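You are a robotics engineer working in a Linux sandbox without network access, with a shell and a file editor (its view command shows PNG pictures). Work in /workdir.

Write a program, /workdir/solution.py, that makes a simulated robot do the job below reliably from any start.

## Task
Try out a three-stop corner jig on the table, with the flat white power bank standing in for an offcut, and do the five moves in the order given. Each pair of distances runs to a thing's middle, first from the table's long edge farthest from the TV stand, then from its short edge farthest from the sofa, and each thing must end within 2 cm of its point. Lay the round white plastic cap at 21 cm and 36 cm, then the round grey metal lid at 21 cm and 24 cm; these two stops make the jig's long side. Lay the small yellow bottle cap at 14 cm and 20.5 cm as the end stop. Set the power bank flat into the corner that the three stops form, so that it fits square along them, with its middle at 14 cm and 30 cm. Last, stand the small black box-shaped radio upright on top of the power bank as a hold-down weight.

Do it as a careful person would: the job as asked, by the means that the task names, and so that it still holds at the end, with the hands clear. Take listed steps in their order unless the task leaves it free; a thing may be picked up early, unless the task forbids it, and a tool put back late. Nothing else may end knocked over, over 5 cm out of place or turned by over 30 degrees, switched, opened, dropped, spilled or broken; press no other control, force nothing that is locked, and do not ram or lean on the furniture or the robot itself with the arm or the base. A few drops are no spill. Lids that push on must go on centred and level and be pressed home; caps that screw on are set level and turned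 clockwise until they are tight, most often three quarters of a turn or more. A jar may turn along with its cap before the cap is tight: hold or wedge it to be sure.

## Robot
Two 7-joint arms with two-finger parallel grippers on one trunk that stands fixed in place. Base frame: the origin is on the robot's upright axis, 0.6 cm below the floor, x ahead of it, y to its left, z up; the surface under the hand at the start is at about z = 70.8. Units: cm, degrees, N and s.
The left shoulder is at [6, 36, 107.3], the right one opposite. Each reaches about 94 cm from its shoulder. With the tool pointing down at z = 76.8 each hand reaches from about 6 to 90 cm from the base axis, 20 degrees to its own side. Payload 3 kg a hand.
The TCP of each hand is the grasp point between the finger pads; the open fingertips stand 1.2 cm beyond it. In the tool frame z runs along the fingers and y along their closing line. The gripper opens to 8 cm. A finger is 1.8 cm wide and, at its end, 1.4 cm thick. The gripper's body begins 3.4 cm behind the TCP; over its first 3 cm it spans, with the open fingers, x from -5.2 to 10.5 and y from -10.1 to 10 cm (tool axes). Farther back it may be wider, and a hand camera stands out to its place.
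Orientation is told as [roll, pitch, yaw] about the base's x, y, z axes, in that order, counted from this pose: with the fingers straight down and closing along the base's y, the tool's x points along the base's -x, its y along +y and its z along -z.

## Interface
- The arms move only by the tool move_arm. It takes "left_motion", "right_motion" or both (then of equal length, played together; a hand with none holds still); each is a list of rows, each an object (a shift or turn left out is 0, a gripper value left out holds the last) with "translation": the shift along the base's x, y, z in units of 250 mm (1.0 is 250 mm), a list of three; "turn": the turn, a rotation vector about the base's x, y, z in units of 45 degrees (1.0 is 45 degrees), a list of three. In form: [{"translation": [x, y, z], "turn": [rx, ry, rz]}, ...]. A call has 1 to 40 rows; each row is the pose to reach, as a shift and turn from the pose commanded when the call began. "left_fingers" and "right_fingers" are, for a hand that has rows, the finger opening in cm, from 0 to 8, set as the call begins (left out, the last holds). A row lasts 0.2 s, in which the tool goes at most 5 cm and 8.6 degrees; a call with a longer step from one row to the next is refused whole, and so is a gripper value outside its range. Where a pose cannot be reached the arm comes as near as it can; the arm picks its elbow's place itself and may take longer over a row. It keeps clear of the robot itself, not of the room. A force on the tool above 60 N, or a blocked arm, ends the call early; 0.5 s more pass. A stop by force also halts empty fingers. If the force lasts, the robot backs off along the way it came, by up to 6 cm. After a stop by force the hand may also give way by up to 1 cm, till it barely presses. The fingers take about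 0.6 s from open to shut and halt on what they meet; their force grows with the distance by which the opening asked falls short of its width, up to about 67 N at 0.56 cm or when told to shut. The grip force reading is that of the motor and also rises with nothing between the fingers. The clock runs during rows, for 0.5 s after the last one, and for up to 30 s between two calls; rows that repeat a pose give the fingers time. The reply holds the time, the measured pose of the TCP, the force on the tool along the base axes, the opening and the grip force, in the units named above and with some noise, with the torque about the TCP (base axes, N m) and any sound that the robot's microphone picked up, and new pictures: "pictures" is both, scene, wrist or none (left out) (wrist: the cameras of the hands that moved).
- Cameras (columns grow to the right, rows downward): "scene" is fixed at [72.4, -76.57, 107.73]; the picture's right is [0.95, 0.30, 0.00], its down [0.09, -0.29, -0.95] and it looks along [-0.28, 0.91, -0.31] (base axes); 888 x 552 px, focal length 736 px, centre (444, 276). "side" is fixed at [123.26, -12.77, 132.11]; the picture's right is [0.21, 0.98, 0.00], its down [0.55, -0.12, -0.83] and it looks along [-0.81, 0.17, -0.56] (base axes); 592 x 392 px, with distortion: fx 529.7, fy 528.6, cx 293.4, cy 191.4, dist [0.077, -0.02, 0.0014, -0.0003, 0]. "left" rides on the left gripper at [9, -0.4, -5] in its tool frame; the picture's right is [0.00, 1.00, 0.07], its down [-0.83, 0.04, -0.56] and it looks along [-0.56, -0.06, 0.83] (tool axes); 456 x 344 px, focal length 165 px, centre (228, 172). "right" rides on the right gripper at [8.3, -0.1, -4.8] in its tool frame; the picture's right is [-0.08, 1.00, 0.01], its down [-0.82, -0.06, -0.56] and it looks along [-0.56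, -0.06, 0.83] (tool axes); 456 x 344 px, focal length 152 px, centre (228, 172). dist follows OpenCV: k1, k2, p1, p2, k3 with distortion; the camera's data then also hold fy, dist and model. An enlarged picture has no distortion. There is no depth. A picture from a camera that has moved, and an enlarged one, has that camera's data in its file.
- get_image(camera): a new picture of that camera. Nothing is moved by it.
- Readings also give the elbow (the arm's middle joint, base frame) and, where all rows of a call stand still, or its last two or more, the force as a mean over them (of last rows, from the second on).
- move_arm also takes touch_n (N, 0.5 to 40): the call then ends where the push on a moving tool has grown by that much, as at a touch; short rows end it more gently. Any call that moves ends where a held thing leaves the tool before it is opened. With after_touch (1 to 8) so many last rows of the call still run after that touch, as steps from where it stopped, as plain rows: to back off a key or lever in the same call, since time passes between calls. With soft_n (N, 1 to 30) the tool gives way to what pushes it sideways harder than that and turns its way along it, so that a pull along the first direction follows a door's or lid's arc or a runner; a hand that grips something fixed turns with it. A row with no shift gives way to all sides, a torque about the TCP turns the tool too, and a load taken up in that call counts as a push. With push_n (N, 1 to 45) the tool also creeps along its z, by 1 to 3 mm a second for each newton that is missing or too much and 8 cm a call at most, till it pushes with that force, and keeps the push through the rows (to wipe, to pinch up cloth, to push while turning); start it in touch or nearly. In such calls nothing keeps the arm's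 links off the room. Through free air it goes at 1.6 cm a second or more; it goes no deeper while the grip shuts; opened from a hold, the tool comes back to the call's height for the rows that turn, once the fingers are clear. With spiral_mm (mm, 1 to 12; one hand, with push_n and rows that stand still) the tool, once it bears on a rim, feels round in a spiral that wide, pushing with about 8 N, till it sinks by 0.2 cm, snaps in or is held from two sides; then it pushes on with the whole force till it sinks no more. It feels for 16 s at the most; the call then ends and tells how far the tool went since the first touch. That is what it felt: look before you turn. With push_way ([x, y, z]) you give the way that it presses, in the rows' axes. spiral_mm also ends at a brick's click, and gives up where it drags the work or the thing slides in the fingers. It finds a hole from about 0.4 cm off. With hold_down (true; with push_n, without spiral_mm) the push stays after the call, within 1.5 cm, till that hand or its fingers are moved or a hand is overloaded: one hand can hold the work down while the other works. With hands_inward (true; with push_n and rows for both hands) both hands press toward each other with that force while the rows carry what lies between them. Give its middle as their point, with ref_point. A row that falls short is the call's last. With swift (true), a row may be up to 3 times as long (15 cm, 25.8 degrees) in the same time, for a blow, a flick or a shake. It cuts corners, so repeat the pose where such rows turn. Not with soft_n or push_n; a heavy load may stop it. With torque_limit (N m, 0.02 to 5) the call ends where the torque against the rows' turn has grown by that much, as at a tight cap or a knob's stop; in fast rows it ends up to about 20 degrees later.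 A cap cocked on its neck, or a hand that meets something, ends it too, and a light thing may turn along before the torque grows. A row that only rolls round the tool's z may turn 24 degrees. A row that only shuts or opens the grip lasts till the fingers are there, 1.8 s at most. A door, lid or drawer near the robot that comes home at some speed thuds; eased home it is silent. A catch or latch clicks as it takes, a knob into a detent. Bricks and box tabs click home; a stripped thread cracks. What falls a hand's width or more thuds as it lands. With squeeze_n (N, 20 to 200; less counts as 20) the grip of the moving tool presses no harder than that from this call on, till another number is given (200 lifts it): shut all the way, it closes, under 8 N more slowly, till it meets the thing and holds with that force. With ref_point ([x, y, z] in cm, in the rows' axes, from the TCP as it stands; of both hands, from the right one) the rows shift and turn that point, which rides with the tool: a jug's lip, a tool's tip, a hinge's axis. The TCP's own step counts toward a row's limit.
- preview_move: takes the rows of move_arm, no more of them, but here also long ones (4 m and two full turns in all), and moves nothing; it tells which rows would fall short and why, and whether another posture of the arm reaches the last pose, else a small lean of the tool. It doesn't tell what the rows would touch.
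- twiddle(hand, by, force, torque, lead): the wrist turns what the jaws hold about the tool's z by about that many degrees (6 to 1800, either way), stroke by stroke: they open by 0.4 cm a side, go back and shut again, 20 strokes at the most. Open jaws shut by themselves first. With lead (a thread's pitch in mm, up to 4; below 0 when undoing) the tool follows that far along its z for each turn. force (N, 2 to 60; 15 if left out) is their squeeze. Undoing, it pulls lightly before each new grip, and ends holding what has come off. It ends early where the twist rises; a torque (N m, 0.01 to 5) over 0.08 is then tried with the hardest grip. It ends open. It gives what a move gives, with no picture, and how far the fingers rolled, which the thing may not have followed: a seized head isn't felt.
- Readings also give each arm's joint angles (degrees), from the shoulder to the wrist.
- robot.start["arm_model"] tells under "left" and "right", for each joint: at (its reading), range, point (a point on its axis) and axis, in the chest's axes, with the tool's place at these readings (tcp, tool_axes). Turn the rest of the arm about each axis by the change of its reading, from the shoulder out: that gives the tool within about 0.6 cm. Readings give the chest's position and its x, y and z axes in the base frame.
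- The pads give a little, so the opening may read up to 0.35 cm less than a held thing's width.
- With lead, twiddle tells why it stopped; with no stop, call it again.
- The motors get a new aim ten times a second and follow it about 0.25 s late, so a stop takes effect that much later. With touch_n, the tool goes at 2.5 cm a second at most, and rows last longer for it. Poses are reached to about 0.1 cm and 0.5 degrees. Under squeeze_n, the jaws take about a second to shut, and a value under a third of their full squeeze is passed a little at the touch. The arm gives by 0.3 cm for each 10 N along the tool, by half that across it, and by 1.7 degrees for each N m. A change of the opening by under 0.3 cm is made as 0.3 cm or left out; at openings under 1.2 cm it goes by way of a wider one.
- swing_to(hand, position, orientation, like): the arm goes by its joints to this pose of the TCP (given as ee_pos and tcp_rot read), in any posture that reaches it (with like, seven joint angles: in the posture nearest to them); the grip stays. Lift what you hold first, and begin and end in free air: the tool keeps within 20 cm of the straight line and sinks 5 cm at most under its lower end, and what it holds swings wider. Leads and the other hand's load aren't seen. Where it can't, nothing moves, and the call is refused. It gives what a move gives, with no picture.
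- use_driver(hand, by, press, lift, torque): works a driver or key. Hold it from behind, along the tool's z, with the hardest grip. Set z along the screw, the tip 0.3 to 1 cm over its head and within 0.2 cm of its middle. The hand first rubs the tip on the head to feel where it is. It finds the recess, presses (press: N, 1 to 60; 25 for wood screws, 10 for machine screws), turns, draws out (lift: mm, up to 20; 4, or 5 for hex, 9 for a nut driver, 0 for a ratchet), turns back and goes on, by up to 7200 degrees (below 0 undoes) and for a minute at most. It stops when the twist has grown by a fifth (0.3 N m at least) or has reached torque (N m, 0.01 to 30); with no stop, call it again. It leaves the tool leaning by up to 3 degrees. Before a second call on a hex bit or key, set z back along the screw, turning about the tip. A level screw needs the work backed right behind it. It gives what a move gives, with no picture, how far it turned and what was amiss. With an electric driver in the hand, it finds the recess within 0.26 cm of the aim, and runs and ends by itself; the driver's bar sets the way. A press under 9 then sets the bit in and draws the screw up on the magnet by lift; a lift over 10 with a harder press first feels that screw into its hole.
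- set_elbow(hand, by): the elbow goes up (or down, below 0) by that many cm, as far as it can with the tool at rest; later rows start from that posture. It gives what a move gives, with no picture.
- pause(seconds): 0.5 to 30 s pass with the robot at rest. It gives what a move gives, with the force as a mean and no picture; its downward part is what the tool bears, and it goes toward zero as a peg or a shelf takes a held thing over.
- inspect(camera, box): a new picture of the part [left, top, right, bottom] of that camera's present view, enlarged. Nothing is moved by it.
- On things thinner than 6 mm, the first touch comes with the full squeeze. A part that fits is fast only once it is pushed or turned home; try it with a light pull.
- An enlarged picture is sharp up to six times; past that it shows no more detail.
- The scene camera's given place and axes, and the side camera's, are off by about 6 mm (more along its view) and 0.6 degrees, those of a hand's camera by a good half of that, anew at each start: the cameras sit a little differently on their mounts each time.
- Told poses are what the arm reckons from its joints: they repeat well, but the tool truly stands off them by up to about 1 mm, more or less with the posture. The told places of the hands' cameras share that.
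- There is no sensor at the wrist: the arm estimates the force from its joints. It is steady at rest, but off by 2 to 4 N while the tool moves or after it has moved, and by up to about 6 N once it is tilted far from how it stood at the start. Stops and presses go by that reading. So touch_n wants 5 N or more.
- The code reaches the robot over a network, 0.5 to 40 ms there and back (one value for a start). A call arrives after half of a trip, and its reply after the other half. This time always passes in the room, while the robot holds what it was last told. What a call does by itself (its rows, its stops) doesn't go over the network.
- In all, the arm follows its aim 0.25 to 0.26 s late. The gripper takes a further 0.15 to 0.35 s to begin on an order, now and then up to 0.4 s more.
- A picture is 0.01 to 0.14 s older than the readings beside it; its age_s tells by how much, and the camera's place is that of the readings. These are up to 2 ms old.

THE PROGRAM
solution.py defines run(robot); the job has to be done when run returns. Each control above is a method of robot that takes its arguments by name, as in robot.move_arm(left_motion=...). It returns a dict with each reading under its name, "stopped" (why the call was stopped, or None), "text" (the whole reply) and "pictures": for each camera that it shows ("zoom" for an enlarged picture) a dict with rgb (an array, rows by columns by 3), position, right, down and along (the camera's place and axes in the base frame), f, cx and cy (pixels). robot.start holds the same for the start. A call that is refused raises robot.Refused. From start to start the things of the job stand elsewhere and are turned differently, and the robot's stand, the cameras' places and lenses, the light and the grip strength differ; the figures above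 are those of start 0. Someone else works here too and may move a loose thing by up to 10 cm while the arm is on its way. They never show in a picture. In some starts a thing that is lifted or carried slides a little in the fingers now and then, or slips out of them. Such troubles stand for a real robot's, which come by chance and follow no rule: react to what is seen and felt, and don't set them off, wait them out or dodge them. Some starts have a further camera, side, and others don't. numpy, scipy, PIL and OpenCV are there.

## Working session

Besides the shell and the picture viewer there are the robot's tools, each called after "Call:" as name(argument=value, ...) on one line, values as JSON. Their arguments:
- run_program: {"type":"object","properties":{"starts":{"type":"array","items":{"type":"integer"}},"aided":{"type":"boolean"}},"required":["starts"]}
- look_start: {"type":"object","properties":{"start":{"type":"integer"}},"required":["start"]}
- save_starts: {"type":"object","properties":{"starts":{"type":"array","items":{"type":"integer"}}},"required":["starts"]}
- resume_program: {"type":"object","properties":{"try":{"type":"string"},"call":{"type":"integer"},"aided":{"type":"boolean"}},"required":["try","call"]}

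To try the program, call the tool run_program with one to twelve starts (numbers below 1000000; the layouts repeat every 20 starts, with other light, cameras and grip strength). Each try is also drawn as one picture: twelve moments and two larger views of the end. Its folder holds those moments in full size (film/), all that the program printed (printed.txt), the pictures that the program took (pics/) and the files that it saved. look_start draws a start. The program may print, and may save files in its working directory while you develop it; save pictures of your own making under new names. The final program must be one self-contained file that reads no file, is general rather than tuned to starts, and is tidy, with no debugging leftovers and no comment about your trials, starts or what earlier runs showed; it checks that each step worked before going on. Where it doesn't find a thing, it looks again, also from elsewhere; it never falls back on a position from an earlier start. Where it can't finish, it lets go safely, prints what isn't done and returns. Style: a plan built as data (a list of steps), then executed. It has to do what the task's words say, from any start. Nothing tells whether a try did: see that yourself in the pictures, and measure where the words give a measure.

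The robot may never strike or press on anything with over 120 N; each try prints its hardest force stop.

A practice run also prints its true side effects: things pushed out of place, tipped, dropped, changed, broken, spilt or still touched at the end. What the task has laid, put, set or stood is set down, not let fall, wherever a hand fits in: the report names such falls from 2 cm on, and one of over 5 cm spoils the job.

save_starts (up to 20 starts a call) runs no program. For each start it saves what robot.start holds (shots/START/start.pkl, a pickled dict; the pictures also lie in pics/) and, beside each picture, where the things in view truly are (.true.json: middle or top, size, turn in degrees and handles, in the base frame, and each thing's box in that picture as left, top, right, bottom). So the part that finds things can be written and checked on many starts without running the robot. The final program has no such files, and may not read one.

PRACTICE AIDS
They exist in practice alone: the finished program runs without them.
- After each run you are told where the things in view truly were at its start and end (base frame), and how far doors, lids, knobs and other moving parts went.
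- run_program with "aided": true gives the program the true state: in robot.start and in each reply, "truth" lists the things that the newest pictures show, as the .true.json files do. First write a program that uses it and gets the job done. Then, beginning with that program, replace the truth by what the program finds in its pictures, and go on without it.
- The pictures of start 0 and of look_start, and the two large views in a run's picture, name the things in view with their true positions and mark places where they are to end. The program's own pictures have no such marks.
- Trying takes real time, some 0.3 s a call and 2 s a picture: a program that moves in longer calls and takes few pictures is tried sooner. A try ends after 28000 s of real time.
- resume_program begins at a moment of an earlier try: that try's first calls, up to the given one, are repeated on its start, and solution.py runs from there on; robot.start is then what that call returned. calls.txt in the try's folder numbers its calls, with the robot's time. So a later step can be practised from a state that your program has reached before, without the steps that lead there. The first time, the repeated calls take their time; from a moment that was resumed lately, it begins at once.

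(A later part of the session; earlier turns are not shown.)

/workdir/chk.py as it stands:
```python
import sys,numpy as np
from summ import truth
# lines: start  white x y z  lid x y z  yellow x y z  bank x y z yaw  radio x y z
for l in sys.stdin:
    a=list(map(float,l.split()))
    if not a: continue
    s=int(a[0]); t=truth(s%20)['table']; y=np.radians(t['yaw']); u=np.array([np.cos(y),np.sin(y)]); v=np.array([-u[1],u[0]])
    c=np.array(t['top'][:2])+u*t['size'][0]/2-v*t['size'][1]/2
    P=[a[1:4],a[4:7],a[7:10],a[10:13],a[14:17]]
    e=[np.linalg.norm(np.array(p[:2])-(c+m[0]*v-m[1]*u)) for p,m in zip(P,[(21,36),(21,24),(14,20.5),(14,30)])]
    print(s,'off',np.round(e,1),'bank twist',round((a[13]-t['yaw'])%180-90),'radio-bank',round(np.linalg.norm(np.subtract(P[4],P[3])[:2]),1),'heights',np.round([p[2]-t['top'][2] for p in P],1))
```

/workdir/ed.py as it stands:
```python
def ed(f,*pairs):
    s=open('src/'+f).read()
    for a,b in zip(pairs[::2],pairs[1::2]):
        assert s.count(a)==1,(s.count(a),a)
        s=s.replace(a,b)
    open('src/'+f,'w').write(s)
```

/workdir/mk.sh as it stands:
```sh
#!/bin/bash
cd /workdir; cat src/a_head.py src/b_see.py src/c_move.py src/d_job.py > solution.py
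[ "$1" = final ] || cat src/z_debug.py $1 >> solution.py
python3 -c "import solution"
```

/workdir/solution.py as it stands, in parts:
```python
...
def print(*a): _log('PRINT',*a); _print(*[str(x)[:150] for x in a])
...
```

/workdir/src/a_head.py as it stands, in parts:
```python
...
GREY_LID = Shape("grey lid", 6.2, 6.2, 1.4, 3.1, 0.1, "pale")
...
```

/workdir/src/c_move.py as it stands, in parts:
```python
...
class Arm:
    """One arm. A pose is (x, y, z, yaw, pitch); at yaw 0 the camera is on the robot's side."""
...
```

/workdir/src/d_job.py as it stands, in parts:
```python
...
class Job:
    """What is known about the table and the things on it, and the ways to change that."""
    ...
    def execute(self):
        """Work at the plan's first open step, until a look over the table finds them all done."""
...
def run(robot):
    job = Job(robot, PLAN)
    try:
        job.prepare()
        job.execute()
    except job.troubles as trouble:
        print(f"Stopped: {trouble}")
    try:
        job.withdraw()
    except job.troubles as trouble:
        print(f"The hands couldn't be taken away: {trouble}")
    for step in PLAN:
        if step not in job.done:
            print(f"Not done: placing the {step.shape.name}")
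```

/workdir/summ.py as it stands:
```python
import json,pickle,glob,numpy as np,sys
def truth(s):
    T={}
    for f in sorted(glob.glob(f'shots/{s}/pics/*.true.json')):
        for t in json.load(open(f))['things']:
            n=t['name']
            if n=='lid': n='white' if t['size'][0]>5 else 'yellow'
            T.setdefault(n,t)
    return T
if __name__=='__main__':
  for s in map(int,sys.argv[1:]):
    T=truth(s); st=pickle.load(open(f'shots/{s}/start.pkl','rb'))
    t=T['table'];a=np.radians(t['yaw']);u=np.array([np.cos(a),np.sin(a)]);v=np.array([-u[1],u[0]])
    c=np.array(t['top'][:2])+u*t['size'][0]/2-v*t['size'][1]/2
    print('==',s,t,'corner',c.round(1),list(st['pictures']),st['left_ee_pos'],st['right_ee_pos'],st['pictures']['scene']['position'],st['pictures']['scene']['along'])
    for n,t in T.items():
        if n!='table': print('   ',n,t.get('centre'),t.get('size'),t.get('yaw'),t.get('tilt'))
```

Call:
run_program(starts=[200,201,202,203,204,205,206,207,208,209])

```text
start 200: the program ran to its end; ended at 491 s after 249 calls; force stops 0; side effects: none; picture: runs/018_start200/film.png
truly, at the start (base frame, cm): lid middle [66.1, -6.2, 72.3], turned -150.0 degrees; table top [87.9, 4.9, 70.8], turned -93.0 degrees; small tin lid middle [51.8, -3.0, 71.5], turned -50.0 degrees; lid middle [56.3, -11.5, 71.6], turned -60.0 degrees; power bank middle [67.1, 18.7, 71.6], turned -3.0 degrees; small radio middle [54.8, 41.9, 76.3], turned -147.0 degrees; sponge middle [75.0, -17.4, 72.4]; dimpled glass middle [79.3, 1.8, 75.1], turned -119.0 degrees; dimpled glass middle [83.1, -9.9, 75.1], turned -78.0 degrees
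truly, at the end (base frame, cm): lid middle [62.1, -19.7, 72.3], turned -150.0 degrees; table top [87.9, 4.9, 70.8], turned -93.0 degrees; small tin lid middle [61.3, -31.8, 71.5], turned -50.0 degrees; lid middle [54.4, -34.6, 71.6], turned -62.0 degrees; power bank middle [54.9, -25.3, 71.6], turned -3.0 degrees; small radio middle [55.1, -25.3, 77.9], turned 87.0 degrees
Placing the power bank: stopped in row 4 (right hand): the held thing left the tool; the commanded pose is now the measured one

start 201: the program ran to its end; ended at 460 s after 241 calls; force stops 0; side effects: none; picture: runs/018_start201/film.png
truly, at the start (base frame, cm): lid middle [64.3, -3.1, 71.9], turned -75.0 degrees; table top [86.9, 6.3, 70.4], turned -95.0 degrees; small tin lid middle [51.7, -0.9, 71.1], turned -109.0 degrees; lid middle [53.3, -9.5, 71.1], turned -101.0 degrees; power bank middle [59.7, 24.0, 71.2], turned -19.0 degrees; small radio middle [45.3, 23.4, 75.9], turned -64.0 degrees; sponge middle [73.4, -16.4, 72.0]; dish cloth middle [82.1, -38.4, 70.5], its own corners [[64.9, -52.5, 70.5], [95.0, -55.4, 70.5], [98.5, -25.2, 70.5], [68.4, -22.3, 70.5]], 100% lying open; dimpled glass middle [81.6, -8.4, 74.7], turned -80.0 degrees; teaspoon middle [87.9, -22.3, 71.1], turned -6.0 degrees
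truly, at the end (base frame, cm): lid middle [60.3, -17.6, 71.9], turned -75.0 degrees; table top [86.9, 6.3, 70.4], turned -95.0 degrees; small tin lid middle [59.1, -29.7, 71.1], turned -109.0 degrees; lid middle [52.0, -32.3, 71.1], turned -102.0 degrees; power bank middle [52.9, -22.9, 71.2], turned -5.0 degrees; small radio middle [53.0, -22.9, 77.5], turned -95.0 degrees
Placing the power bank: the power bank isn't where it was thought to be
Placing the radio: the load doesn't come to rest at the height it should

start 202: the program ran to its end; ended at 346 s after 181 calls; force stops 0; side effects: none; picture: runs/018_start202/film.png
truly, at the start (base frame, cm): lid middle [59.0, -6.7, 71.7], turned -45.0 degrees; table top [81.5, 7.3, 70.2], turned -89.0 degrees; small tin lid middle [47.6, -3.6, 70.9], turned -95.0 degrees; lid middle [52.0, -13.9, 71.0], turned -134.0 degrees; power bank middle [59.4, 6.8, 71.0], turned 12.0 degrees; small radio middle [55.7, 24.8, 75.7], turned 56.0 degrees; dimpled glass middle [74.8, 2.2, 74.5], turned -83.0 degrees; sponge middle [69.4, -17.9, 71.8]; dimpled glass middle [85.8, 2.8, 74.5], turned 177.0 degrees; tray middle [83.2, 23.2, 71.3], turned -89.0 degrees; dimpled glass middle [78.0, -9.1, 74.5], turned -72.0 degrees; dimpled glass middle [88.4, -7.1, 74.5], turned -74.0 degrees; dish cloth middle [81.8, -37.7, 70.3], its own corners [[66.3, -53.6, 70.3], [96.6, -53.1, 70.3], [96.6, -22.7, 70.3], [66.4, -23.2, 70.3]], 100% lying open; dimpled glass middle [97.6, 4.2, 74.5], turned -74.0 degrees
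truly, at the end (base frame, cm): lid middle [57.7, -19.3, 71.7], turned -90.0 degrees; table top [81.5, 7.3, 70.2], turned -89.0 degrees; small tin lid middle [58.0, -31.2, 70.9], turned -95.0 degrees; lid middle [51.1, -35.0, 71.0], turned -119.0 degrees; power bank middle [50.7, -25.6, 71.0], turned 1.0 degrees; small radio middle [50.8, -25.7, 77.3], turned -89.0 degrees

start 203: the program ran to its end; ended at 363 s after 192 calls; force stops 0; side effects: none; picture: runs/018_start203/film.png
truly, at the start (base frame, cm): lid middle [55.8, 1.3, 71.3], turned -134.0 degrees; table top [77.6, 15.0, 69.8], turned -88.0 degrees; small tin lid middle [42.3, 3.9, 70.5], turned -110.0 degrees; lid middle [47.4, -6.2, 70.5], turned -53.0 degrees; power bank middle [48.0, 36.1, 70.6], turned 10.0 degrees; small radio middle [45.7, 14.2, 75.3], turned -113.0 degrees; dimpled glass middle [69.8, 10.8, 74.0], turned -80.0 degrees; tray middle [79.3, 30.9, 70.8], turned -89.0 degrees; sponge middle [67.5, -9.8, 71.4]; dimpled glass middle [80.9, 10.2, 74.0], turned -166.0 degrees; dimpled glass middle [70.8, -0.2, 74.0], turned -92.0 degrees; dish cloth middle [77.9, -29.9, 69.9], its own corners [[62.5, -45.9, 69.9], [92.8, -45.3, 69.9], [92.8, -14.9, 69.9], [62.5, -15.5, 69.9]], 100% lying open; dimpled glass middle [91.3, 10.9, 74.0], turned -65.0 degrees
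truly, at the end (base frame, cm): lid middle [53.9, -11.6, 71.3], turned -150.0 degrees; table top [77.6, 15.0, 69.8], turned -88.0 degrees; small tin lid middle [54.1, -23.4, 70.5], turned -111.0 degrees; lid middle [47.4, -27.1, 70.5], turned -53.0 degrees; power bank middle [47.0, -17.8, 70.6], turned 1.0 degrees; small radio middle [47.1, -17.7, 76.9], turned -89.0 degrees

start 204: the program ran to its end; ended at 371 s after 192 calls; force stops 0; side effects: none; picture: runs/018_start204/film.png
truly, at the start (base frame, cm): lid middle [59.4, -9.4, 71.3], turned -44.0 degrees; table top [81.4, 0.2, 69.8], turned -95.0 degrees; small tin lid middle [46.5, -8.1, 70.5], turned -52.0 degrees; lid middle [49.5, -16.2, 70.5], turned -50.0 degrees; power bank middle [61.4, 20.8, 70.6], turned -10.0 degrees; small radio middle [52.2, 6.5, 75.3], turned 107.0 degrees; sponge middle [68.3, -23.2, 71.4]; dimpled glass middle [73.5, -4.7, 74.1], turned -133.0 degrees; dimpled glass middle [75.3, -15.4, 74.1], turned -90.0 degrees; tray middle [85.0, 15.7, 70.8], turned -96.0 degrees; dish cloth middle [76.2, -44.5, 69.9], its own corners [[58.9, -58.5, 69.9], [89.1, -61.6, 69.9], [92.8, -31.4, 69.9], [62.7, -28.3, 69.9]], 100% lying open; dimpled glass middle [86.9, -4.9, 74.1], turned -155.0 degrees; teaspoon middle [82.2, -28.4, 70.5], turned -6.0 degrees
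truly, at the end (base frame, cm): lid middle [54.6, -23.4, 71.3], turned -21.0 degrees; table top [81.4, 0.2, 69.8], turned -95.0 degrees; small tin lid middle [53.4, -35.4, 70.5], turned -52.0 degrees; lid middle [46.3, -37.9, 70.5], turned -80.0 degrees; power bank middle [47.0, -28.6, 70.6], turned -5.0 degrees; small radio middle [47.1, -28.6, 76.9], turned 84.0 degrees

start 205: the program ran to its end; ended at 408 s after 215 calls; force stops 0; side effects: none; picture: runs/018_start205/film.png
truly, at the start (base frame, cm): lid middle [64.3, -4.0, 71.5], turned -148.0 degrees; table top [85.6, 9.3, 70.0], turned -91.0 degrees; small tin lid middle [49.6, -0.3, 70.7], turned -134.0 degrees; lid middle [55.7, -9.2, 70.7], turned -140.0 degrees; power bank middle [62.2, 15.0, 70.8], turned 1.0 degrees; small radio middle [52.0, 46.8, 75.5], turned 70.0 degrees; dimpled glass middle [76.2, 5.0, 74.2], turned -139.0 degrees; dimpled glass middle [80.5, -4.6, 74.2], turned -77.0 degrees; dimpled glass middle [87.6, 5.0, 74.2], turned -123.0 degrees; tray middle [87.9, 25.1, 71.0], turned -91.0 degrees; sponge middle [74.1, -13.9, 71.6]; dimpled glass middle [91.9, -5.4, 74.2], turned -76.0 degrees
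truly, at the end (base frame, cm): lid middle [60.9, -16.3, 71.5], turned -117.0 degrees; table top [85.6, 9.3, 70.0], turned -91.0 degrees; small tin lid middle [60.6, -28.6, 70.7], turned -134.0 degrees; lid middle [53.8, -31.6, 70.7], turned -163.0 degrees; power bank middle [53.9, -22.1, 70.8], turned -1.0 degrees; small radio middle [54.2, -22.2, 77.1], turned -92.0 degrees
Placing the radio: the load doesn't come to rest at the height it should

start 206: the program ran to its end; ended at 345 s after 181 calls; force stops 0; side effects: none; picture: runs/018_start206/film.png
truly, at the start (base frame, cm): lid middle [56.5, -2.3, 71.4], turned -67.0 degrees; table top [79.5, 11.0, 69.9], turned -90.0 degrees; small tin lid middle [43.8, 1.6, 70.6], turned -44.0 degrees; lid middle [47.8, -9.5, 70.6], turned -49.0 degrees; power bank middle [37.3, 28.7, 70.7], turned 1.0 degrees; small radio middle [49.3, 40.9, 75.4], turned 24.0 degrees; dimpled glass middle [74.0, 7.4, 74.1], turned -102.0 degrees; tray middle [81.6, 26.9, 70.9], turned -90.0 degrees; dimpled glass middle [85.5, 6.5, 74.1], turned -150.0 degrees; sponge middle [68.7, -13.5, 71.5]; dish cloth middle [78.6, -34.0, 69.9], its own corners [[62.7, -49.5, 70.0], [93.0, -49.7, 70.0], [93.8, -19.3, 70.0], [63.6, -19.1, 70.0]], 100% lying open; dimpled glass middle [70.4, -3.5, 74.1], turned -38.0 degrees; tray middle [81.5, 53.7, 70.9], turned -91.0 degrees; dimpled glass middle [95.5, 7.5, 74.1], turned -75.0 degrees; teaspoon middle [83.0, -17.3, 70.6], turned -1.0 degrees; dimpled glass middle [85.4, -5.3, 74.1], turned -79.0 degrees
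truly, at the end (base frame, cm): lid middle [54.8, -15.1, 71.4], turned -97.0 degrees; table top [79.5, 11.0, 69.9], turned -90.0 degrees; small tin lid middle [54.8, -27.2, 70.6], turned -43.0 degrees; lid middle [48.0, -30.6, 70.6], turned -48.0 degrees; power bank middle [47.9, -21.0, 70.7], turned 0.0 degrees; small radio middle [48.0, -21.1, 77.0], turned -89.0 degrees

start 207: the program ran to its end; ended at 347 s after 181 calls; force stops 0; side effects: none; picture: runs/018_start207/film.png
truly, at the start (base frame, cm): lid middle [56.8, -6.9, 71.3], turned -34.0 degrees; table top [79.7, 6.7, 69.8], turned -91.0 degrees; small tin lid middle [44.2, -4.2, 70.5], turned -62.0 degrees; lid middle [49.6, -12.5, 70.6], turned -41.0 degrees; power bank middle [45.3, 8.3, 70.6], turned -4.0 degrees; small radio middle [53.4, 34.3, 75.3], turned -51.0 degrees; dimpled glass middle [69.8, 3.1, 74.1], turned -135.0 degrees; sponge middle [68.7, -17.8, 71.5]; dimpled glass middle [72.0, -7.9, 74.1], turned -55.0 degrees; tray middle [82.0, 22.5, 70.9], turned -91.0 degrees; dish cloth middle [78.4, -38.3, 69.9], its own corners [[62.4, -53.7, 69.9], [92.7, -54.2, 70.0], [93.8, -23.8, 69.9], [63.5, -23.3, 69.9]], 100% lying open; dimpled glass middle [85.7, 2.1, 74.1], turned -151.0 degrees; teaspoon middle [82.9, -21.7, 70.5], turned -2.0 degrees
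truly, at the end (base frame, cm): lid middle [55.0, -19.1, 71.3], turned 4.0 degrees; table top [79.7, 6.7, 69.8], turned -91.0 degrees; small tin lid middle [54.7, -31.4, 70.5], turned -63.0 degrees; lid middle [48.0, -34.5, 70.6], turned -79.0 degrees; power bank middle [47.9, -25.1, 70.6], turned -1.0 degrees; small radio middle [47.8, -24.9, 76.9], turned -91.0 degrees

start 208: the program ran to its end; ended at 339 s after 179 calls; force stops 0; side effects: none; picture: runs/018_start208/film.png
truly, at the start (base frame, cm): lid middle [58.0, -8.4, 71.7], turned -38.0 degrees; table top [80.6, 4.9, 70.2], turned -92.0 degrees; small tin lid middle [45.2, -5.7, 70.9], turned -145.0 degrees; lid middle [47.6, -13.8, 70.9], turned -101.0 degrees; power bank middle [43.3, 11.7, 71.0], turned 12.0 degrees; small radio middle [43.5, 28.5, 75.7], turned 169.0 degrees; dimpled glass middle [76.0, 0.8, 74.4], turned -102.0 degrees; dimpled glass middle [73.1, -9.4, 74.4], turned -106.0 degrees; dimpled glass middle [86.5, 0.1, 74.4], turned -152.0 degrees; sponge middle [69.0, -19.3, 71.8]; tray middle [83.2, 20.6, 71.2], turned -92.0 degrees; dish cloth middle [78.2, -40.1, 70.2], its own corners [[61.9, -55.1, 70.3], [92.1, -56.3, 70.3], [93.9, -25.9, 70.3], [63.7, -24.7, 70.3]], 100% lying open; dimpled glass middle [86.6, -9.9, 74.4], turned -77.0 degrees
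truly, at the end (base frame, cm): lid middle [55.3, -20.3, 71.7], turned -38.0 degrees; table top [80.6, 4.9, 70.2], turned -92.0 degrees; small tin lid middle [54.8, -32.4, 70.9], turned -145.0 degrees; lid middle [48.0, -35.4, 70.9], turned -101.0 degrees; power bank middle [48.2, -26.0, 71.0], turned -2.0 degrees; small radio middle [48.2, -26.1, 77.3], turned -92.0 degrees

start 209: the program ran to its end; ended at 517 s after 273 calls; force stops 0; side effects: none; picture: runs/018_start209/film.png
truly, at the start (base frame, cm): lid middle [64.6, -4.1, 71.4], turned -79.0 degrees; table top [87.8, 4.6, 69.9], turned -96.0 degrees; small tin lid middle [50.7, -1.9, 70.6], turned -142.0 degrees; lid middle [55.4, -12.6, 70.6], turned -50.0 degrees; power bank middle [55.3, 25.1, 70.7], turned -17.0 degrees; small radio middle [60.8, 43.4, 75.4], turned -151.0 degrees; sponge middle [73.9, -16.5, 71.5]; dimpled glass middle [78.0, 1.0, 74.1], turned -95.0 degrees; dimpled glass middle [82.2, -9.9, 74.1], turned -81.0 degrees; dish cloth middle [82.1, -40.0, 69.9], its own corners [[64.6, -53.7, 70.0], [94.7, -57.2, 70.0], [98.8, -27.1, 70.0], [68.7, -23.6, 70.0]], 100% lying open; teaspoon middle [88.2, -23.9, 70.6], turned -7.0 degrees; tray middle [91.6, 20.2, 70.9], turned -97.0 degrees; dimpled glass middle [92.7, -10.5, 74.1], turned -81.0 degrees
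truly, at the end (base frame, cm): lid middle [60.7, -18.6, 71.4], turned -34.0 degrees; table top [87.8, 4.6, 69.9], turned -96.0 degrees; small tin lid middle [59.2, -30.9, 70.6], turned -142.0 degrees; lid middle [52.2, -33.5, 70.6], turned -42.0 degrees; power bank middle [53.2, -23.9, 70.7], turned -6.0 degrees; small radio middle [53.3, -23.9, 77.0], turned 84.0 degrees
Placing the power bank: stopped in row 11 (left hand): the held thing left the tool; the commanded pose is now the measured one
Placing the power bank: the power bank isn't where it was thought to be
Placing the radio: the load doesn't come to rest at the height it should
```

```bash
cd /workdir && python3 chk.py <<'E'
200 62.1 -19.7 72.3 61.3 -31.8 71.5 54.4 -34.6 71.6 54.9 -25.3 71.6 -3 55.1 -25.3 77.9
201 60.3 -17.6 71.9 59.1 -29.7 71.1 52.0 -32.3 71.1 52.9 -22.9 71.2 -5 53.0 -22.9 77.5
202 57.7 -19.3 71.7 58.0 -31.2 70.9 51.1 -35.0 71.0 50.7 -25.6 71.0 1 50.8 -25.7 77.3
203 53.9 -11.6 71.3 54.1 -23.4 70.5 47.4 -27.1 70.5 47.0 -17.8 70.6 1 47.1 -17.7 76.9
204 54.6 -23.4 71.3 53.4 -35.4 70.5 46.3 -37.9 70.5 47.0 -28.6 70.6 -5 47.1 -28.6 76.9
205 60.9 -16.3 71.5 60.6 -28.6 70.7 53.8 -31.6 70.7 53.9 -22.1 70.8 -1 54.2 -22.2 77.1
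206 54.8 -15.1 71.4 54.8 -27.2 70.6 48.0 -30.6 70.6 47.9 -21.0 70.7 0 48.0 -21.1 77.0
207 55.0 -19.1 71.3 54.7 -31.4 70.5 48.0 -34.5 70.6 47.9 -25.1 70.6 -1 47.8 -24.9 76.9
208 55.3 -20.3 71.7 54.8 -32.4 70.9 48.0 -35.4 70.9 48.2 -26.0 71.0 -2 48.2 -26.1 77.3
209 60.7 -18.6 71.4 59.2 -30.9 70.6 52.2 -33.5 70.6 53.2 -23.9 70.7 -6 53.3 -23.9 77.0
E
cat > rooms.sh <<'E'
for d in $@; do echo -n "$d "; grep -B1 hemmed $d/log.txt| grep grasp_room | sed -E 's/^[^<]*<([a-z ]+) \[.*\) -> \(([-0-9.]+) <+([a-z_]+).*/\1 \2 (\3)/' | tr '\n' ';'; echo; done
E
bash rooms.sh runs/018*; grep -E '>>|PRINT' runs/018_start200/log.txt | cut -c1-150 | tail -16
```

```text
200 off [0.1 0.1 0.4 0.2] bank twist 0 radio-bank 0.2 heights [1.5 0.7 0.8 0.8 7.1]
201 off [0.1 0.2 0.1 0.2] bank twist 0 radio-bank 0.1 heights [1.5 0.7 0.7 0.8 7.1]
202 off [0.3 0.3 0.4 0.3] bank twist 0 radio-bank 0.1 heights [1.5 0.7 0.8 0.8 7.1]
203 off [0.3 0.6 0.6 0.4] bank twist -1 radio-bank 0.1 heights [1.5 0.7 0.7 0.8 7.1]
204 off [0.2 0.3 0.6 0.4] bank twist 0 radio-bank 0.1 heights [1.5 0.7 0.7 0.8 7.1]
205 off [0.3 0.3 0.4 0.4] bank twist 0 radio-bank 0.3 heights [1.5 0.7 0.7 0.8 7.1]
206 off [0.2 0.3 0.1 0.1] bank twist 0 radio-bank 0.1 heights [1.5 0.7 0.7 0.8 7.1]
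207 off [0.3 0.5 0.6 0.4] bank twist 0 radio-bank 0.2 heights [1.5 0.7 0.8 0.8 7.1]
208 off [0.1 0.  0.4 0.2] bank twist 0 radio-bank 0.1 heights [1.5 0.7 0.7 0.8 7.1]
209 off [0.1 0.3 0.1 0.1] bank twist 0 radio-bank 0.1 heights [1.5 0.7 0.7 0.8 7.1]
runs/018_start200 white cap 2.57 (run_path);grey lid 2.65 (yellow);yellow cap 2.55 (white);power bank -0.21 (run_path);power bank 2.69 (run_path);power bank 7.71 (run_path);power bank 7.73 (run_path);radio 14.08 (run_path);radio 17.19 (run_path);
runs/018_start201 white cap 4.53 (glass);grey lid 3.20 (yellow);yellow cap 3.23 (white);power bank 1.74 (radio);power bank 1.00 (run_path);radio 22.81 (run_path);radio 3.22 (power);
runs/018_start202 white cap 2.79 (power);grey lid 4.47 (yellow);yellow cap 2.95 (white);power bank 1.96 (glass);radio 5.44 (run_path);
runs/018_start203 white cap 2.58 (radio);grey lid 0.81 (radio);yellow cap 2.66 (white);radio 10.32 (power);power bank 7.43 (run_path);radio 4.20 (run_path);
runs/018_start204 white cap 2.40 (radio);grey lid 2.99 (yellow);yellow cap 2.61 (white);radio 5.87 (power);power bank 0.31 (run_path);radio 3.86 (run_path);
runs/018_start205 white cap 2.73 (run_path);grey lid 3.36 (yellow);yellow cap 2.53 (white);power bank 1.81 (run_path);radio 18.86 (run_path);radio 1.09 (power);
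runs/018_start206 white cap 2.53 (glass);grey lid 5.92 (yellow);yellow cap 2.56 (white);power bank 5.41 (radio);radio 9.86 (run_path);
runs/018_start207 white cap 3.76 (glass);grey lid 2.93 (power);yellow cap 2.59 (white);power bank 10.62 (glass);radio 6.58 (run_path);
runs/018_start208 white cap 3.48 (glass);grey lid 2.56 (yellow);yellow cap 2.47 (white);power bank 6.92 (radio);radio 17.46 (run_path);
runs/018_start209 white cap 2.80 (run_path);grey lid 4.90 (yellow);yellow cap 2.69 (white);power bank 3.06 (radio);power bank 3.81 (white);power bank 6.74 (white);radio 10.94 (run_path);radio 2.02 (power);
228s #127 >> slide_clear ( left <power bank [67.66 19.07] z70.88 y87.0>)
259s #139 >> advance ( <power bank [ 54.95 -25.34] z70.88 y87.1> (white cap grey lid yellow cap))
259s #139 >> carry ( left <power bank [58.88 12.51] z70.88 y87.1>)
288s #152 >> advance ( <power bank [ 54.95 -25.34] z70.88 y87.1> (white cap grey lid yellow cap))
288s #152 >> carry ( right <power bank [ 54.95 -25.34] z70.88 y87.1>)
314s #162 PRINT Placing the power bank: stopped in row 4 (right hand): the held thing left the tool; the commanded pose is now the measured one
314s #162 >> recover ()
320s #165 >> survey ()
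340s #182 >> advance ( <power bank [ 54.95 -25.34] z70.88 y87.1> (white cap grey lid yellow cap))
340s #182 >> carry ( right <power bank [ 54.95 -25.34] z70.88 y87.1>)
388s #200 >> advance ( <radio [ 55.07 -25.35] z72.48 y87.1> (white cap grey lid yellow cap power bank))
388s #200 >> carry ( left <radio [53.19 18.81] z70.88 y87.1>)
421s #214 >> advance ( <radio [ 55.07 -25.35] z72.48 y87.1> (white cap grey lid yellow cap power bank))
421s #214 >> carry ( right <radio [ 55.07 -25.35] z72.48 y87.1>)
461s #231 >> survey ()
481s #248 >> recover ()
```

```bash
cd /workdir && cat > e.py <<'E'
from ed import ed
ed('d_job.py',
'''        job.execute()
    except job.troubles as trouble:
''','''        job.execute()
    except Exception as trouble:    # whatever it was, a load must still be set down
''')
E
python3 e.py; cat > extra.py <<'E'


_run0=_run
def _run(robot):
    if robot.start['left_ee_pos'][0]>60:
        f=Job.find
        Job.find=lambda s,shape,v,o:(None,0) if shape==GREY_LID else f(s,shape,v,o)
    else:
        def sd(self,p): raise ValueError('injected error in mid-carry')
        Arm.set_down=sd
    _run0(robot)
E
./mk.sh extra.py
```

```text
(no output)
```

Call:
run_program(starts=[5,12], aided=true)

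```text
start 5: the program ran to its end; ended at 316 s after 203 calls; force stops 0; side effects: none; picture: runs/019_start5/film.png
truly, at the start (base frame, cm): lid middle [64.3, -4.0, 71.5], turned -148.0 degrees; table top [85.6, 9.3, 70.0], turned -91.0 degrees; small tin lid middle [49.6, -0.3, 70.7], turned -134.0 degrees; lid middle [55.7, -9.2, 70.7], turned -140.0 degrees; power bank middle [62.2, 15.0, 70.8], turned 1.0 degrees; small radio middle [52.0, 46.8, 75.5], turned 70.0 degrees; dimpled glass middle [76.2, 5.0, 74.2], turned -139.0 degrees; dimpled glass middle [87.6, 5.0, 74.2], turned -123.0 degrees; tray middle [87.9, 25.1, 71.0], turned -91.0 degrees; dimpled glass middle [80.5, -4.6, 74.2], turned -77.0 degrees; sponge middle [74.1, -13.9, 71.6]; dimpled glass middle [91.9, -5.4, 74.2], turned -76.0 degrees; dish cloth middle [84.1, -35.7, 70.1], its own corners [[68.0, -51.0, 70.1], [98.3, -51.6, 70.1], [99.5, -21.3, 70.1], [69.3, -20.6, 70.1]], 100% lying open; dimpled glass middle [101.6, 5.5, 74.2], turned -76.0 degrees
truly, at the end (base frame, cm): lid middle [60.8, -16.0, 71.5], turned -115.0 degrees; table top [85.6, 9.3, 70.0], turned -91.0 degrees; small tin lid middle [49.6, -0.3, 70.7], turned -134.0 degrees; lid middle [55.7, -9.2, 70.7], turned -140.0 degrees; power bank middle [62.2, 15.0, 70.8], turned 1.0 degrees; small radio middle [52.0, 46.8, 75.5], turned 70.0 degrees
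Placing the white cap: the load doesn't come to rest at the height it should
Stopped: can't find the grey lid
Not done: placing the grey lid
Not done: placing the yellow cap
Not done: placing the power bank
Not done: placing the radio

start 12: the program ran to its end; ended at 156 s after 95 calls; force stops 0; side effects: none; picture: runs/019_start12/film.png
truly, at the start (base frame, cm): lid middle [58.9, -3.2, 72.3], turned -130.0 degrees; table top [81.3, 11.4, 70.8], turned -87.0 degrees; small tin lid middle [47.8, -1.8, 71.5], turned -92.0 degrees; lid middle [50.3, -10.6, 71.5], turned -105.0 degrees; power bank middle [45.0, 11.0, 71.6], turned 19.0 degrees; small radio middle [55.3, 33.4, 76.3], turned -107.0 degrees; sponge middle [71.6, -13.6, 72.4]; dimpled glass middle [77.0, 7.0, 75.0], turned -97.0 degrees; dimpled glass middle [75.8, -3.4, 75.0], turned -55.0 degrees; dish cloth middle [82.5, -33.5, 70.8], its own corners [[67.4, -49.8, 70.9], [97.7, -48.6, 70.9], [97.0, -18.2, 70.9], [66.8, -19.4, 70.9]], 100% lying open; tray middle [82.6, 27.4, 71.8], turned -88.0 degrees; dimpled glass middle [87.5, 7.2, 75.0], turned -147.0 degrees; teaspoon middle [86.1, -16.7, 71.5], turned 2.0 degrees
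truly, at the end (base frame, cm): lid middle [58.1, -15.7, 72.3], turned -153.0 degrees; table top [81.3, 11.4, 70.8], turned -87.0 degrees; small tin lid middle [47.8, -1.8, 71.5], turned -92.0 degrees; lid middle [50.3, -10.6, 71.5], turned -105.0 degrees; power bank middle [45.0, 11.0, 71.6], turned 19.0 degrees; small radio middle [55.3, 33.4, 76.3], turned -107.0 degrees
Stopped: injected error in mid-carry
Not done: placing the white cap
Not done: placing the grey lid
Not done: placing the yellow cap
Not done: placing the power bank
Not done: placing the radio
```

```bash
cd /workdir && ./mk.sh final && awk 'length>100{print FNR": "length}' solution.py; grep -nE 'truth|open\(|pickle|_log|debug|TODO|start [0-9]|trial' solution.py; python3 - <<'E'
import ast,re
s=open('solution.py').read(); t=ast.parse(s)
names=[n.name for n in ast.walk(t) if isinstance(n,(ast.FunctionDef,ast.ClassDef))]+[x.id for n in t.body if isinstance(n,ast.Assign) for x in n.targets if isinstance(x,ast.Name)]
print('unused:',[n for n in names if len(re.findall(r'\b'+n+r'\b',s))<2])
E
wc -l solution.py; md5sum solution.py; cp solution.py /workdir/v/final_candidate.py; tail -20 solution.py
```

```text
343:        trials = change + np.array(list(product(*axes)))
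344:        columns = np.clip(np.rint((trials @ rates + span) * fine).astype(int), 0, len(offsets) - 1)
346:        change, spans = trials[scores.argmax()], spans * 1.5 / np.array(counts)
unused: ['__eq__', '__hash__']
1151 solution.py
88ced3c6a1f3ee72dbf8452670364582  solution.py
            except self.troubles as trouble:
                print(f"Placing the {step.shape.name}: {trouble}")
                self.recover()
                self.survey()


def run(robot):
    job = Job(robot, PLAN)
    try:
        job.prepare()
        job.execute()
    except Exception as trouble:    # whatever it was, a load must still be set down
        print(f"Stopped: {trouble}")
    try:
        job.withdraw()
    except job.troubles as trouble:
        print(f"The hands couldn't be taken away: {trouble}")
    for step in PLAN:
        if step not in job.done:
            print(f"Not done: placing the {step.shape.name}")
```

Call:
run_program(starts=[4310,7731,15252,28673,39094,41515,56936,63357,78778,85199])

```text
start 4310: the program ran to its end; ended at 693 s after 377 calls; force stops 0; side effects: none; picture: runs/020_start4310/film.png
truly, at the start (base frame, cm): lid middle [60.3, 4.0, 70.8], turned -139.0 degrees; table top [79.5, 18.9, 69.3], turned -83.0 degrees; small tin lid middle [45.0, 5.5, 70.0], turned -56.0 degrees; lid middle [50.0, -4.8, 70.1], turned -40.0 degrees; power bank middle [52.1, 27.5, 70.1], turned -12.0 degrees; small radio middle [35.6, 41.5, 74.8], turned -31.0 degrees; dimpled glass middle [72.8, 14.1, 73.6], turned -73.0 degrees; sponge middle [71.7, -6.8, 70.9]; tray middle [79.8, 34.9, 70.4], turned -84.0 degrees; dimpled glass middle [86.0, 15.1, 73.6], turned -143.0 degrees; dimpled glass middle [76.4, 3.3, 73.6], turned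 -64.0 degrees; dish cloth middle [83.9, -25.9, 69.4], its own corners [[69.9, -43.2, 69.4], [100.0, -39.9, 69.4], [97.3, -9.6, 69.4], [67.2, -12.9, 69.4]], 100% lying open
truly, at the end (base frame, cm): lid middle [58.7, -9.4, 70.8], turned -147.0 degrees; table top [79.5, 18.9, 69.3], turned -83.0 degrees; small tin lid middle [59.2, -21.6, 70.0], turned -62.0 degrees; lid middle [53.1, -25.8, 70.1], turned -40.0 degrees; power bank middle [52.1, -16.5, 70.1], turned 6.0 degrees; small radio middle [52.0, -16.4, 76.4], turned -84.0 degrees
Placing the white cap: the load doesn't come to rest at the height it should
Placing the grey lid: stopped in row 21 (right hand): the held thing left the tool; the commanded pose is now the measured one
Placing the grey lid: stopped in row 10 (right hand): the held thing left the tool; the commanded pose is now the measured one
Placing the power bank: stopped in row 6 (left hand): the held thing left the tool; the commanded pose is now the measured one
Placing the power bank: stopped in row 6 (left hand): the held thing left the tool; the commanded pose is now the measured one
Placing the power bank: stopped in row 13 (left hand): the held thing left the tool; the commanded pose is now the measured one

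start 7731: the program ran to its end; ended at 393 s after 210 calls; force stops 0; side effects: none; picture: runs/020_start7731/film.png
truly, at the start (base frame, cm): lid middle [62.9, 3.1, 71.4], turned -138.0 degrees; table top [84.7, 16.8, 69.9], turned -86.0 degrees; small tin lid middle [51.5, 3.0, 70.6], turned -70.0 degrees; lid middle [56.2, -5.4, 70.7], turned -136.0 degrees; power bank middle [58.8, 24.7, 70.7], turned 12.0 degrees; small radio middle [45.5, 43.7, 75.4], turned 99.0 degrees; sponge middle [75.6, -8.4, 71.6]; dimpled glass middle [76.0, 10.8, 74.2], turned -114.0 degrees; dimpled glass middle [79.8, 0.8, 74.2], turned -83.0 degrees; tray middle [85.8, 32.8, 71.0], turned -87.0 degrees
truly, at the end (base frame, cm): lid middle [62.1, -10.7, 71.4], turned 170.0 degrees; table top [84.7, 16.8, 69.9], turned -86.0 degrees; small tin lid middle [62.7, -22.9, 70.6], turned -70.0 degrees; lid middle [56.2, -26.5, 70.7], turned -136.0 degrees; power bank middle [55.5, -17.2, 70.7], turned 3.0 degrees; small radio middle [55.5, -17.1, 77.0], turned 93.0 degrees
Placing the yellow cap: stopped in row 13 (right hand): the held thing left the tool; the commanded pose is now the measured one

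start 15252: the program ran to its end; ended at 590 s after 320 calls; force stops 0; side effects: none; picture: runs/020_start15252/film.png
truly, at the start (base frame, cm): lid middle [58.9, -3.2, 72.3], turned -130.0 degrees; table top [81.3, 11.4, 70.8], turned -87.0 degrees; small tin lid middle [47.8, -1.8, 71.5], turned -92.0 degrees; lid middle [50.3, -10.6, 71.5], turned -105.0 degrees; power bank middle [45.0, 11.0, 71.6], turned 19.0 degrees; small radio middle [55.3, 33.4, 76.3], turned -107.0 degrees; sponge middle [71.6, -13.6, 72.4]; dish cloth middle [82.5, -33.5, 70.8], its own corners [[67.4, -49.8, 70.9], [97.7, -48.6, 70.9], [97.0, -18.2, 70.9], [66.8, -19.4, 70.9]], 100% lying open; dimpled glass middle [77.0, 7.0, 75.0], turned -97.0 degrees; dimpled glass middle [75.8, -3.4, 75.0], turned -55.0 degrees; tray middle [82.6, 27.4, 71.8], turned -88.0 degrees
truly, at the end (base frame, cm): lid middle [58.6, -15.5, 72.3], turned -143.0 degrees; table top [81.3, 11.4, 70.8], turned -87.0 degrees; small tin lid middle [58.6, -28.0, 71.5], turned -88.0 degrees; lid middle [52.0, -31.6, 71.5], turned -105.0 degrees; power bank middle [51.5, -22.2, 71.6], turned 3.0 degrees; small radio middle [51.7, -22.0, 77.9], turned -87.0 degrees
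Placing the white cap: the load doesn't come to rest at the height it should
Placing the grey lid: stopped in row 21 (right hand): the held thing left the tool; the commanded pose is now the measured one
Placing the power bank: stopped in row 6 (right hand): the held thing left the tool; the commanded pose is now the measured one
Placing the power bank: the power bank isn't where it was thought to be
Placing the radio: the load doesn't come to rest at the height it should

start 28673: the program ran to its end; ended at 346 s after 180 calls; force stops 0; side effects: none; picture: runs/020_start28673/film.png
truly, at the start (base frame, cm): lid middle [64.0, -0.5, 72.3], turned -108.0 degrees; table top [86.4, 13.4, 70.8], turned -86.0 degrees; small tin lid middle [51.0, -0.3, 71.5], turned -67.0 degrees; lid middle [55.7, -8.3, 71.5], turned -41.0 degrees; power bank middle [45.9, 29.6, 71.6], turned 6.0 degrees; small radio middle [62.8, 34.1, 76.3], turned -97.0 degrees; sponge middle [75.3, -7.7, 72.4]; dimpled glass middle [80.5, 8.2, 75.0], turned -95.0 degrees; tray middle [87.4, 29.4, 71.8], turned -87.0 degrees; dimpled glass middle [83.3, -1.8, 75.0], turned -71.0 degrees; dimpled glass middle [92.6, 9.3, 75.0], turned -146.0 degrees; dish cloth middle [88.3, -31.5, 70.8], its own corners [[73.5, -48.0, 70.8], [103.7, -46.3, 70.9], [102.6, -15.9, 70.8], [72.4, -17.6, 70.8]], 100% lying open
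truly, at the end (base frame, cm): lid middle [63.6, -14.0, 72.3], turned -108.0 degrees; table top [86.4, 13.4, 70.8], turned -86.0 degrees; small tin lid middle [64.4, -26.2, 71.5], turned -67.0 degrees; lid middle [57.8, -29.8, 71.5], turned -40.0 degrees; power bank middle [57.1, -20.5, 71.6], turned 5.0 degrees; small radio middle [57.1, -20.6, 77.9], turned -85.0 degrees

start 39094: the program ran to its end; ended at 366 s after 193 calls; force stops 0; side effects: none; picture: runs/020_start39094/film.png
truly, at the start (base frame, cm): lid middle [61.6, -0.5, 70.9], turned -42.0 degrees; table top [85.5, 11.1, 69.4], turned -92.0 degrees; small tin lid middle [49.9, 3.0, 70.1], turned -104.0 degrees; lid middle [54.6, -6.2, 70.1], turned -92.0 degrees; power bank middle [63.7, 39.0, 70.2], turned -4.0 degrees; small radio middle [48.1, 16.7, 74.9], turned 8.0 degrees; sponge middle [72.6, -11.5, 71.0]; dimpled glass middle [78.3, -3.4, 73.7], turned -83.0 degrees; dish cloth middle [82.9, -33.8, 69.5], its own corners [[66.5, -48.7, 69.5], [96.7, -50.1, 69.5], [98.7, -19.7, 69.5], [68.5, -18.3, 69.5]], 100% lying open; dimpled glass middle [80.2, 7.7, 73.7], turned -97.0 degrees; teaspoon middle [88.0, -17.3, 70.1], turned -3.0 degrees; dimpled glass middle [88.9, -4.2, 73.7], turned -95.0 degrees
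truly, at the end (base frame, cm): lid middle [60.2, -14.1, 70.9], turned -19.0 degrees; small tin lid middle [59.6, -26.0, 70.1], turned -103.0 degrees; lid middle [52.7, -29.2, 70.1], turned -107.0 degrees; power bank middle [52.9, -19.8, 70.2], turned -2.0 degrees; small radio middle [53.0, -19.9, 76.5], turned -92.0 degrees

start 41515: the program ran to its end; ended at 371 s after 194 calls; force stops 0; side effects: none; picture: runs/020_start41515/film.png
truly, at the start (base frame, cm): lid middle [62.3, -9.9, 71.2], turned -90.0 degrees; table top [85.5, 0.1, 69.7], turned -95.0 degrees; small tin lid middle [48.9, -7.3, 70.4], turned -106.0 degrees; lid middle [51.5, -16.9, 70.5], turned -44.0 degrees; power bank middle [56.6, 9.8, 70.5], turned -9.0 degrees; small radio middle [48.0, 31.9, 75.2], turned 40.0 degrees; sponge middle [72.2, -21.6, 71.3]; dimpled glass middle [77.7, -3.8, 74.0], turned -113.0 degrees; dimpled glass middle [80.2, -14.5, 74.0], turned -80.0 degrees; dish cloth middle [80.7, -44.6, 69.8], its own corners [[63.6, -58.7, 69.8], [93.8, -61.5, 69.8], [97.2, -31.3, 69.8], [67.0, -28.5, 69.8]], 100% lying open
truly, at the end (base frame, cm): lid middle [59.0, -23.8, 71.2], turned -91.0 degrees; table top [85.5, 0.1, 69.7], turned -95.0 degrees; small tin lid middle [57.8, -35.9, 70.4], turned -106.0 degrees; lid middle [50.8, -38.6, 70.5], turned -44.0 degrees; power bank middle [51.6, -29.3, 70.5], turned -5.0 degrees; small radio middle [51.6, -29.4, 76.8], turned -95.0 degrees

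start 56936: the program ran to its end; ended at 412 s after 217 calls; force stops 0; side effects: none; picture: runs/020_start56936/film.png
truly, at the start (base frame, cm): lid middle [59.6, -9.1, 72.4], turned -149.0 degrees; table top [84.1, 0.4, 70.9], turned -97.0 degrees; small tin lid middle [48.5, -6.8, 71.6], turned -57.0 degrees; lid middle [51.7, -15.4, 71.7], turned -69.0 degrees; power bank middle [52.9, 21.4, 71.7], turned -10.0 degrees; small radio middle [45.2, 8.5, 76.4], turned -101.0 degrees; dish cloth middle [78.0, -44.1, 71.0], its own corners [[60.5, -57.7, 71.0], [90.5, -61.5, 71.0], [94.9, -31.4, 71.0], [64.8, -27.7, 71.0]], 100% lying open; sponge middle [69.9, -22.5, 72.6]; dimpled glass middle [77.7, -2.6, 75.2], turned -89.0 degrees; dimpled glass middle [76.2, -13.5, 75.2], turned -87.0 degrees
truly, at the end (base frame, cm): lid middle [56.7, -22.5, 72.4], turned 166.0 degrees; table top [84.1, 0.4, 70.9], turned -97.0 degrees; small tin lid middle [55.4, -34.6, 71.6], turned -60.0 degrees; lid middle [48.0, -36.7, 71.7], turned -94.0 degrees; power bank middle [49.1, -27.7, 71.7], turned -6.0 degrees; small radio middle [49.4, -27.7, 78.0], turned -96.0 degrees
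Placing the radio: the load doesn't come to rest at the height it should

start 63357: the program ran to its end; ended at 444 s after 242 calls; force stops 0; side effects: none; picture: runs/020_start63357/film.png
truly, at the start (base frame, cm): lid middle [62.3, -7.0, 72.2], turned -98.0 degrees; table top [84.2, 5.1, 70.7], turned -92.0 degrees; small tin lid middle [48.9, -3.1, 71.4], turned -134.0 degrees; lid middle [51.8, -13.9, 71.5], turned -64.0 degrees; power bank middle [56.7, 13.7, 71.5], turned 5.0 degrees; small radio middle [45.3, 27.2, 76.2], turned 91.0 degrees; sponge middle [72.6, -19.1, 72.3]; dish cloth middle [82.0, -39.8, 70.8], its own corners [[65.6, -54.8, 70.8], [95.9, -56.0, 70.8], [97.6, -25.6, 70.8], [67.4, -24.5, 70.8]], 100% lying open; dimpled glass middle [76.2, -8.9, 75.0], turned -96.0 degrees; dimpled glass middle [79.5, 1.0, 75.0], turned -102.0 degrees; teaspoon middle [86.8, -23.3, 71.4], turned -3.0 degrees
truly, at the end (base frame, cm): lid middle [58.9, -19.9, 72.2], turned -113.0 degrees; table top [84.2, 5.1, 70.7], turned -92.0 degrees; small tin lid middle [58.4, -32.1, 71.4], turned -134.0 degrees; lid middle [51.6, -35.2, 71.5], turned -64.0 degrees; power bank middle [51.8, -25.6, 71.5], turned -2.0 degrees; small radio middle [52.0, -25.5, 77.8], turned 88.0 degrees
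Placing the power bank: stopped in row 8 (right hand): the held thing left the tool; the commanded pose is now the measured one
Placing the radio: the load doesn't come to rest at the height it should

start 78778: the program ran to its end; ended at 406 s after 212 calls; force stops 0; side effects: none; picture: runs/020_start78778/film.png
truly, at the start (base frame, cm): lid middle [55.3, 3.4, 71.2], turned -144.0 degrees; table top [77.1, 16.9, 69.7], turned -85.0 degrees; small tin lid middle [43.5, 2.1, 70.4], turned -29.0 degrees; lid middle [48.0, -6.2, 70.5], turned -122.0 degrees; power bank middle [48.5, 14.8, 70.5], turned 11.0 degrees; small radio middle [41.2, 51.3, 75.2], turned -121.0 degrees; dimpled glass middle [71.8, 12.1, 74.0], turned -89.0 degrees; dimpled glass middle [70.7, 1.6, 74.0], turned -79.0 degrees; sponge middle [68.5, -8.4, 71.3]; dish cloth middle [80.1, -27.9, 69.8], its own corners [[65.6, -44.8, 69.8], [95.8, -42.4, 69.8], [94.0, -12.1, 69.8], [63.8, -14.4, 69.8]], 100% lying open; dimpled glass middle [83.5, 12.9, 74.0], turned -145.0 degrees; tray middle [77.9, 32.9, 70.8], turned -85.0 degrees; dimpled glass middle [83.2, 0.9, 74.0], turned -52.0 degrees; teaspoon middle [83.0, -11.0, 70.4], turned 4.0 degrees; dimpled glass middle [93.4, 14.8, 74.0], turned -70.0 degrees
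truly, at the end (base frame, cm): lid middle [54.9, -11.1, 71.2], turned -143.0 degrees; table top [77.1, 16.9, 69.7], turned -85.0 degrees; small tin lid middle [55.9, -23.2, 70.4], turned -29.0 degrees; lid middle [49.5, -27.1, 70.5], turned -122.0 degrees; power bank middle [48.5, -17.6, 70.5], turned 5.0 degrees; small radio middle [48.6, -17.6, 76.8], turned 95.0 degrees
Placing the power bank: stopped in row 4 (right hand): the held thing left the tool; the commanded pose is now the measured one

start 85199: the program ran to its end; ended at 382 s after 207 calls; force stops 0; side effects: none; picture: runs/020_start85199/film.png
truly, at the start (base frame, cm): lid middle [56.0, -15.3, 72.3], turned -74.0 degrees; table top [79.5, -3.9, 70.8], turned -96.0 degrees; small tin lid middle [44.8, -10.4, 71.5], turned -47.0 degrees; lid middle [45.7, -19.1, 71.5], turned -41.0 degrees; power bank middle [52.4, 5.0, 71.6], turned -26.0 degrees; small radio middle [37.9, 0.7, 76.3], turned -141.0 degrees; dimpled glass middle [71.1, -6.6, 75.0], turned -109.0 degrees; dimpled glass middle [72.2, -18.0, 75.0], turned -65.0 degrees; dish cloth middle [73.5, -48.4, 70.8], its own corners [[56.0, -62.1, 70.8], [86.0, -65.7, 70.9], [90.3, -35.6, 70.8], [60.2, -32.0, 70.8]], 100% lying open; sponge middle [66.0, -27.0, 72.4]; dimpled glass middle [84.9, -9.1, 75.0], turned -156.0 degrees; dimpled glass middle [82.8, -20.6, 75.0], turned -88.0 degrees
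truly, at the end (base frame, cm): lid middle [52.2, -26.9, 72.3], turned -74.0 degrees; table top [79.5, -3.9, 70.8], turned -96.0 degrees; small tin lid middle [51.0, -39.0, 71.5], turned -47.0 degrees; lid middle [43.6, -41.4, 71.5], turned -41.0 degrees; power bank middle [44.7, -32.1, 71.6], turned -6.0 degrees; small radio middle [44.6, -32.1, 77.9], turned -96.0 degrees
Placing the power bank: stopped in row 20 (right hand): the held thing left the tool; the commanded pose is now the measured one
```

```bash
cd /workdir && python3 chk.py <<'E'
4310 58.7 -9.4 70.8 59.2 -21.6 70.0 53.1 -25.8 70.1 52.1 -16.5 70.1 6 52.0 -16.4 76.4
7731 62.1 -10.7 71.4 62.7 -22.9 70.6 56.2 -26.5 70.7 55.5 -17.2 70.7 3 55.5 -17.1 77.0
15252 58.6 -15.5 72.3 58.6 -28.0 71.5 52.0 -31.6 71.5 51.5 -22.2 71.6 3 51.7 -22.0 77.9
28673 63.6 -14.0 72.3 64.4 -26.2 71.5 57.8 -29.8 71.5 57.1 -20.5 71.6 5 57.1 -20.6 77.9
39094 60.2 -14.1 70.9 59.6 -26.0 70.1 52.7 -29.2 70.1 52.9 -19.8 70.2 -2 53.0 -19.9 76.5
41515 59.0 -23.8 71.2 57.8 -35.9 70.4 50.8 -38.6 70.5 51.6 -29.3 70.5 -5 51.6 -29.4 76.8
56936 56.7 -22.5 72.4 55.4 -34.6 71.6 48.0 -36.7 71.7 49.1 -27.7 71.7 -6 49.4 -27.7 78.0
63357 58.9 -19.9 72.2 58.4 -32.1 71.4 51.6 -35.2 71.5 51.8 -25.6 71.5 -2 52.0 -25.5 77.8
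78778 54.9 -11.1 71.2 55.9 -23.2 70.4 49.5 -27.1 70.5 48.5 -17.6 70.5 5 48.6 -17.6 76.8
85199 52.2 -26.9 72.3 51.0 -39.0 71.5 43.6 -41.4 71.5 44.7 -32.1 71.6 -6 44.6 -32.1 77.9
E
```

```text
4310 off [0.6 0.7 0.4 0.3] bank twist -1 radio-bank 0.1 heights [1.5 0.7 0.8 0.8 7.1]
7731 off [0.1 0.3 0.2 0.1] bank twist -1 radio-bank 0.1 heights [1.5 0.7 0.8 0.8 7.1]
15252 off [0.6 0.3 0.1 0.1] bank twist 0 radio-bank 0.3 heights [1.5 0.7 0.7 0.8 7.1]
28673 off [0.3 0.2 0.5 0.3] bank twist 1 radio-bank 0.1 heights [1.5 0.7 0.7 0.8 7.1]
39094 off [0.1 0.1 0.2 0. ] bank twist 0 radio-bank 0.1 heights [1.5 0.7 0.7 0.8 7.1]
41515 off [0.2 0.2 0.3 0.3] bank twist 0 radio-bank 0.1 heights [1.5 0.7 0.8 0.8 7.1]
56936 off [0.1 0.3 0.4 0.2] bank twist 1 radio-bank 0.3 heights [1.5 0.7 0.8 0.8 7.1]
63357 off [0.2 0.  0.4 0.3] bank twist 0 radio-bank 0.2 heights [1.5 0.7 0.8 0.8 7.1]
78778 off [0.1 0.1 0.2 0.2] bank twist 0 radio-bank 0.1 heights [1.5 0.7 0.8 0.8 7.1]
85199 off [0.4 0.2 0.6 0.4] bank twist 0 radio-bank 0.1 heights [1.5 0.7 0.7 0.8 7.1]
```

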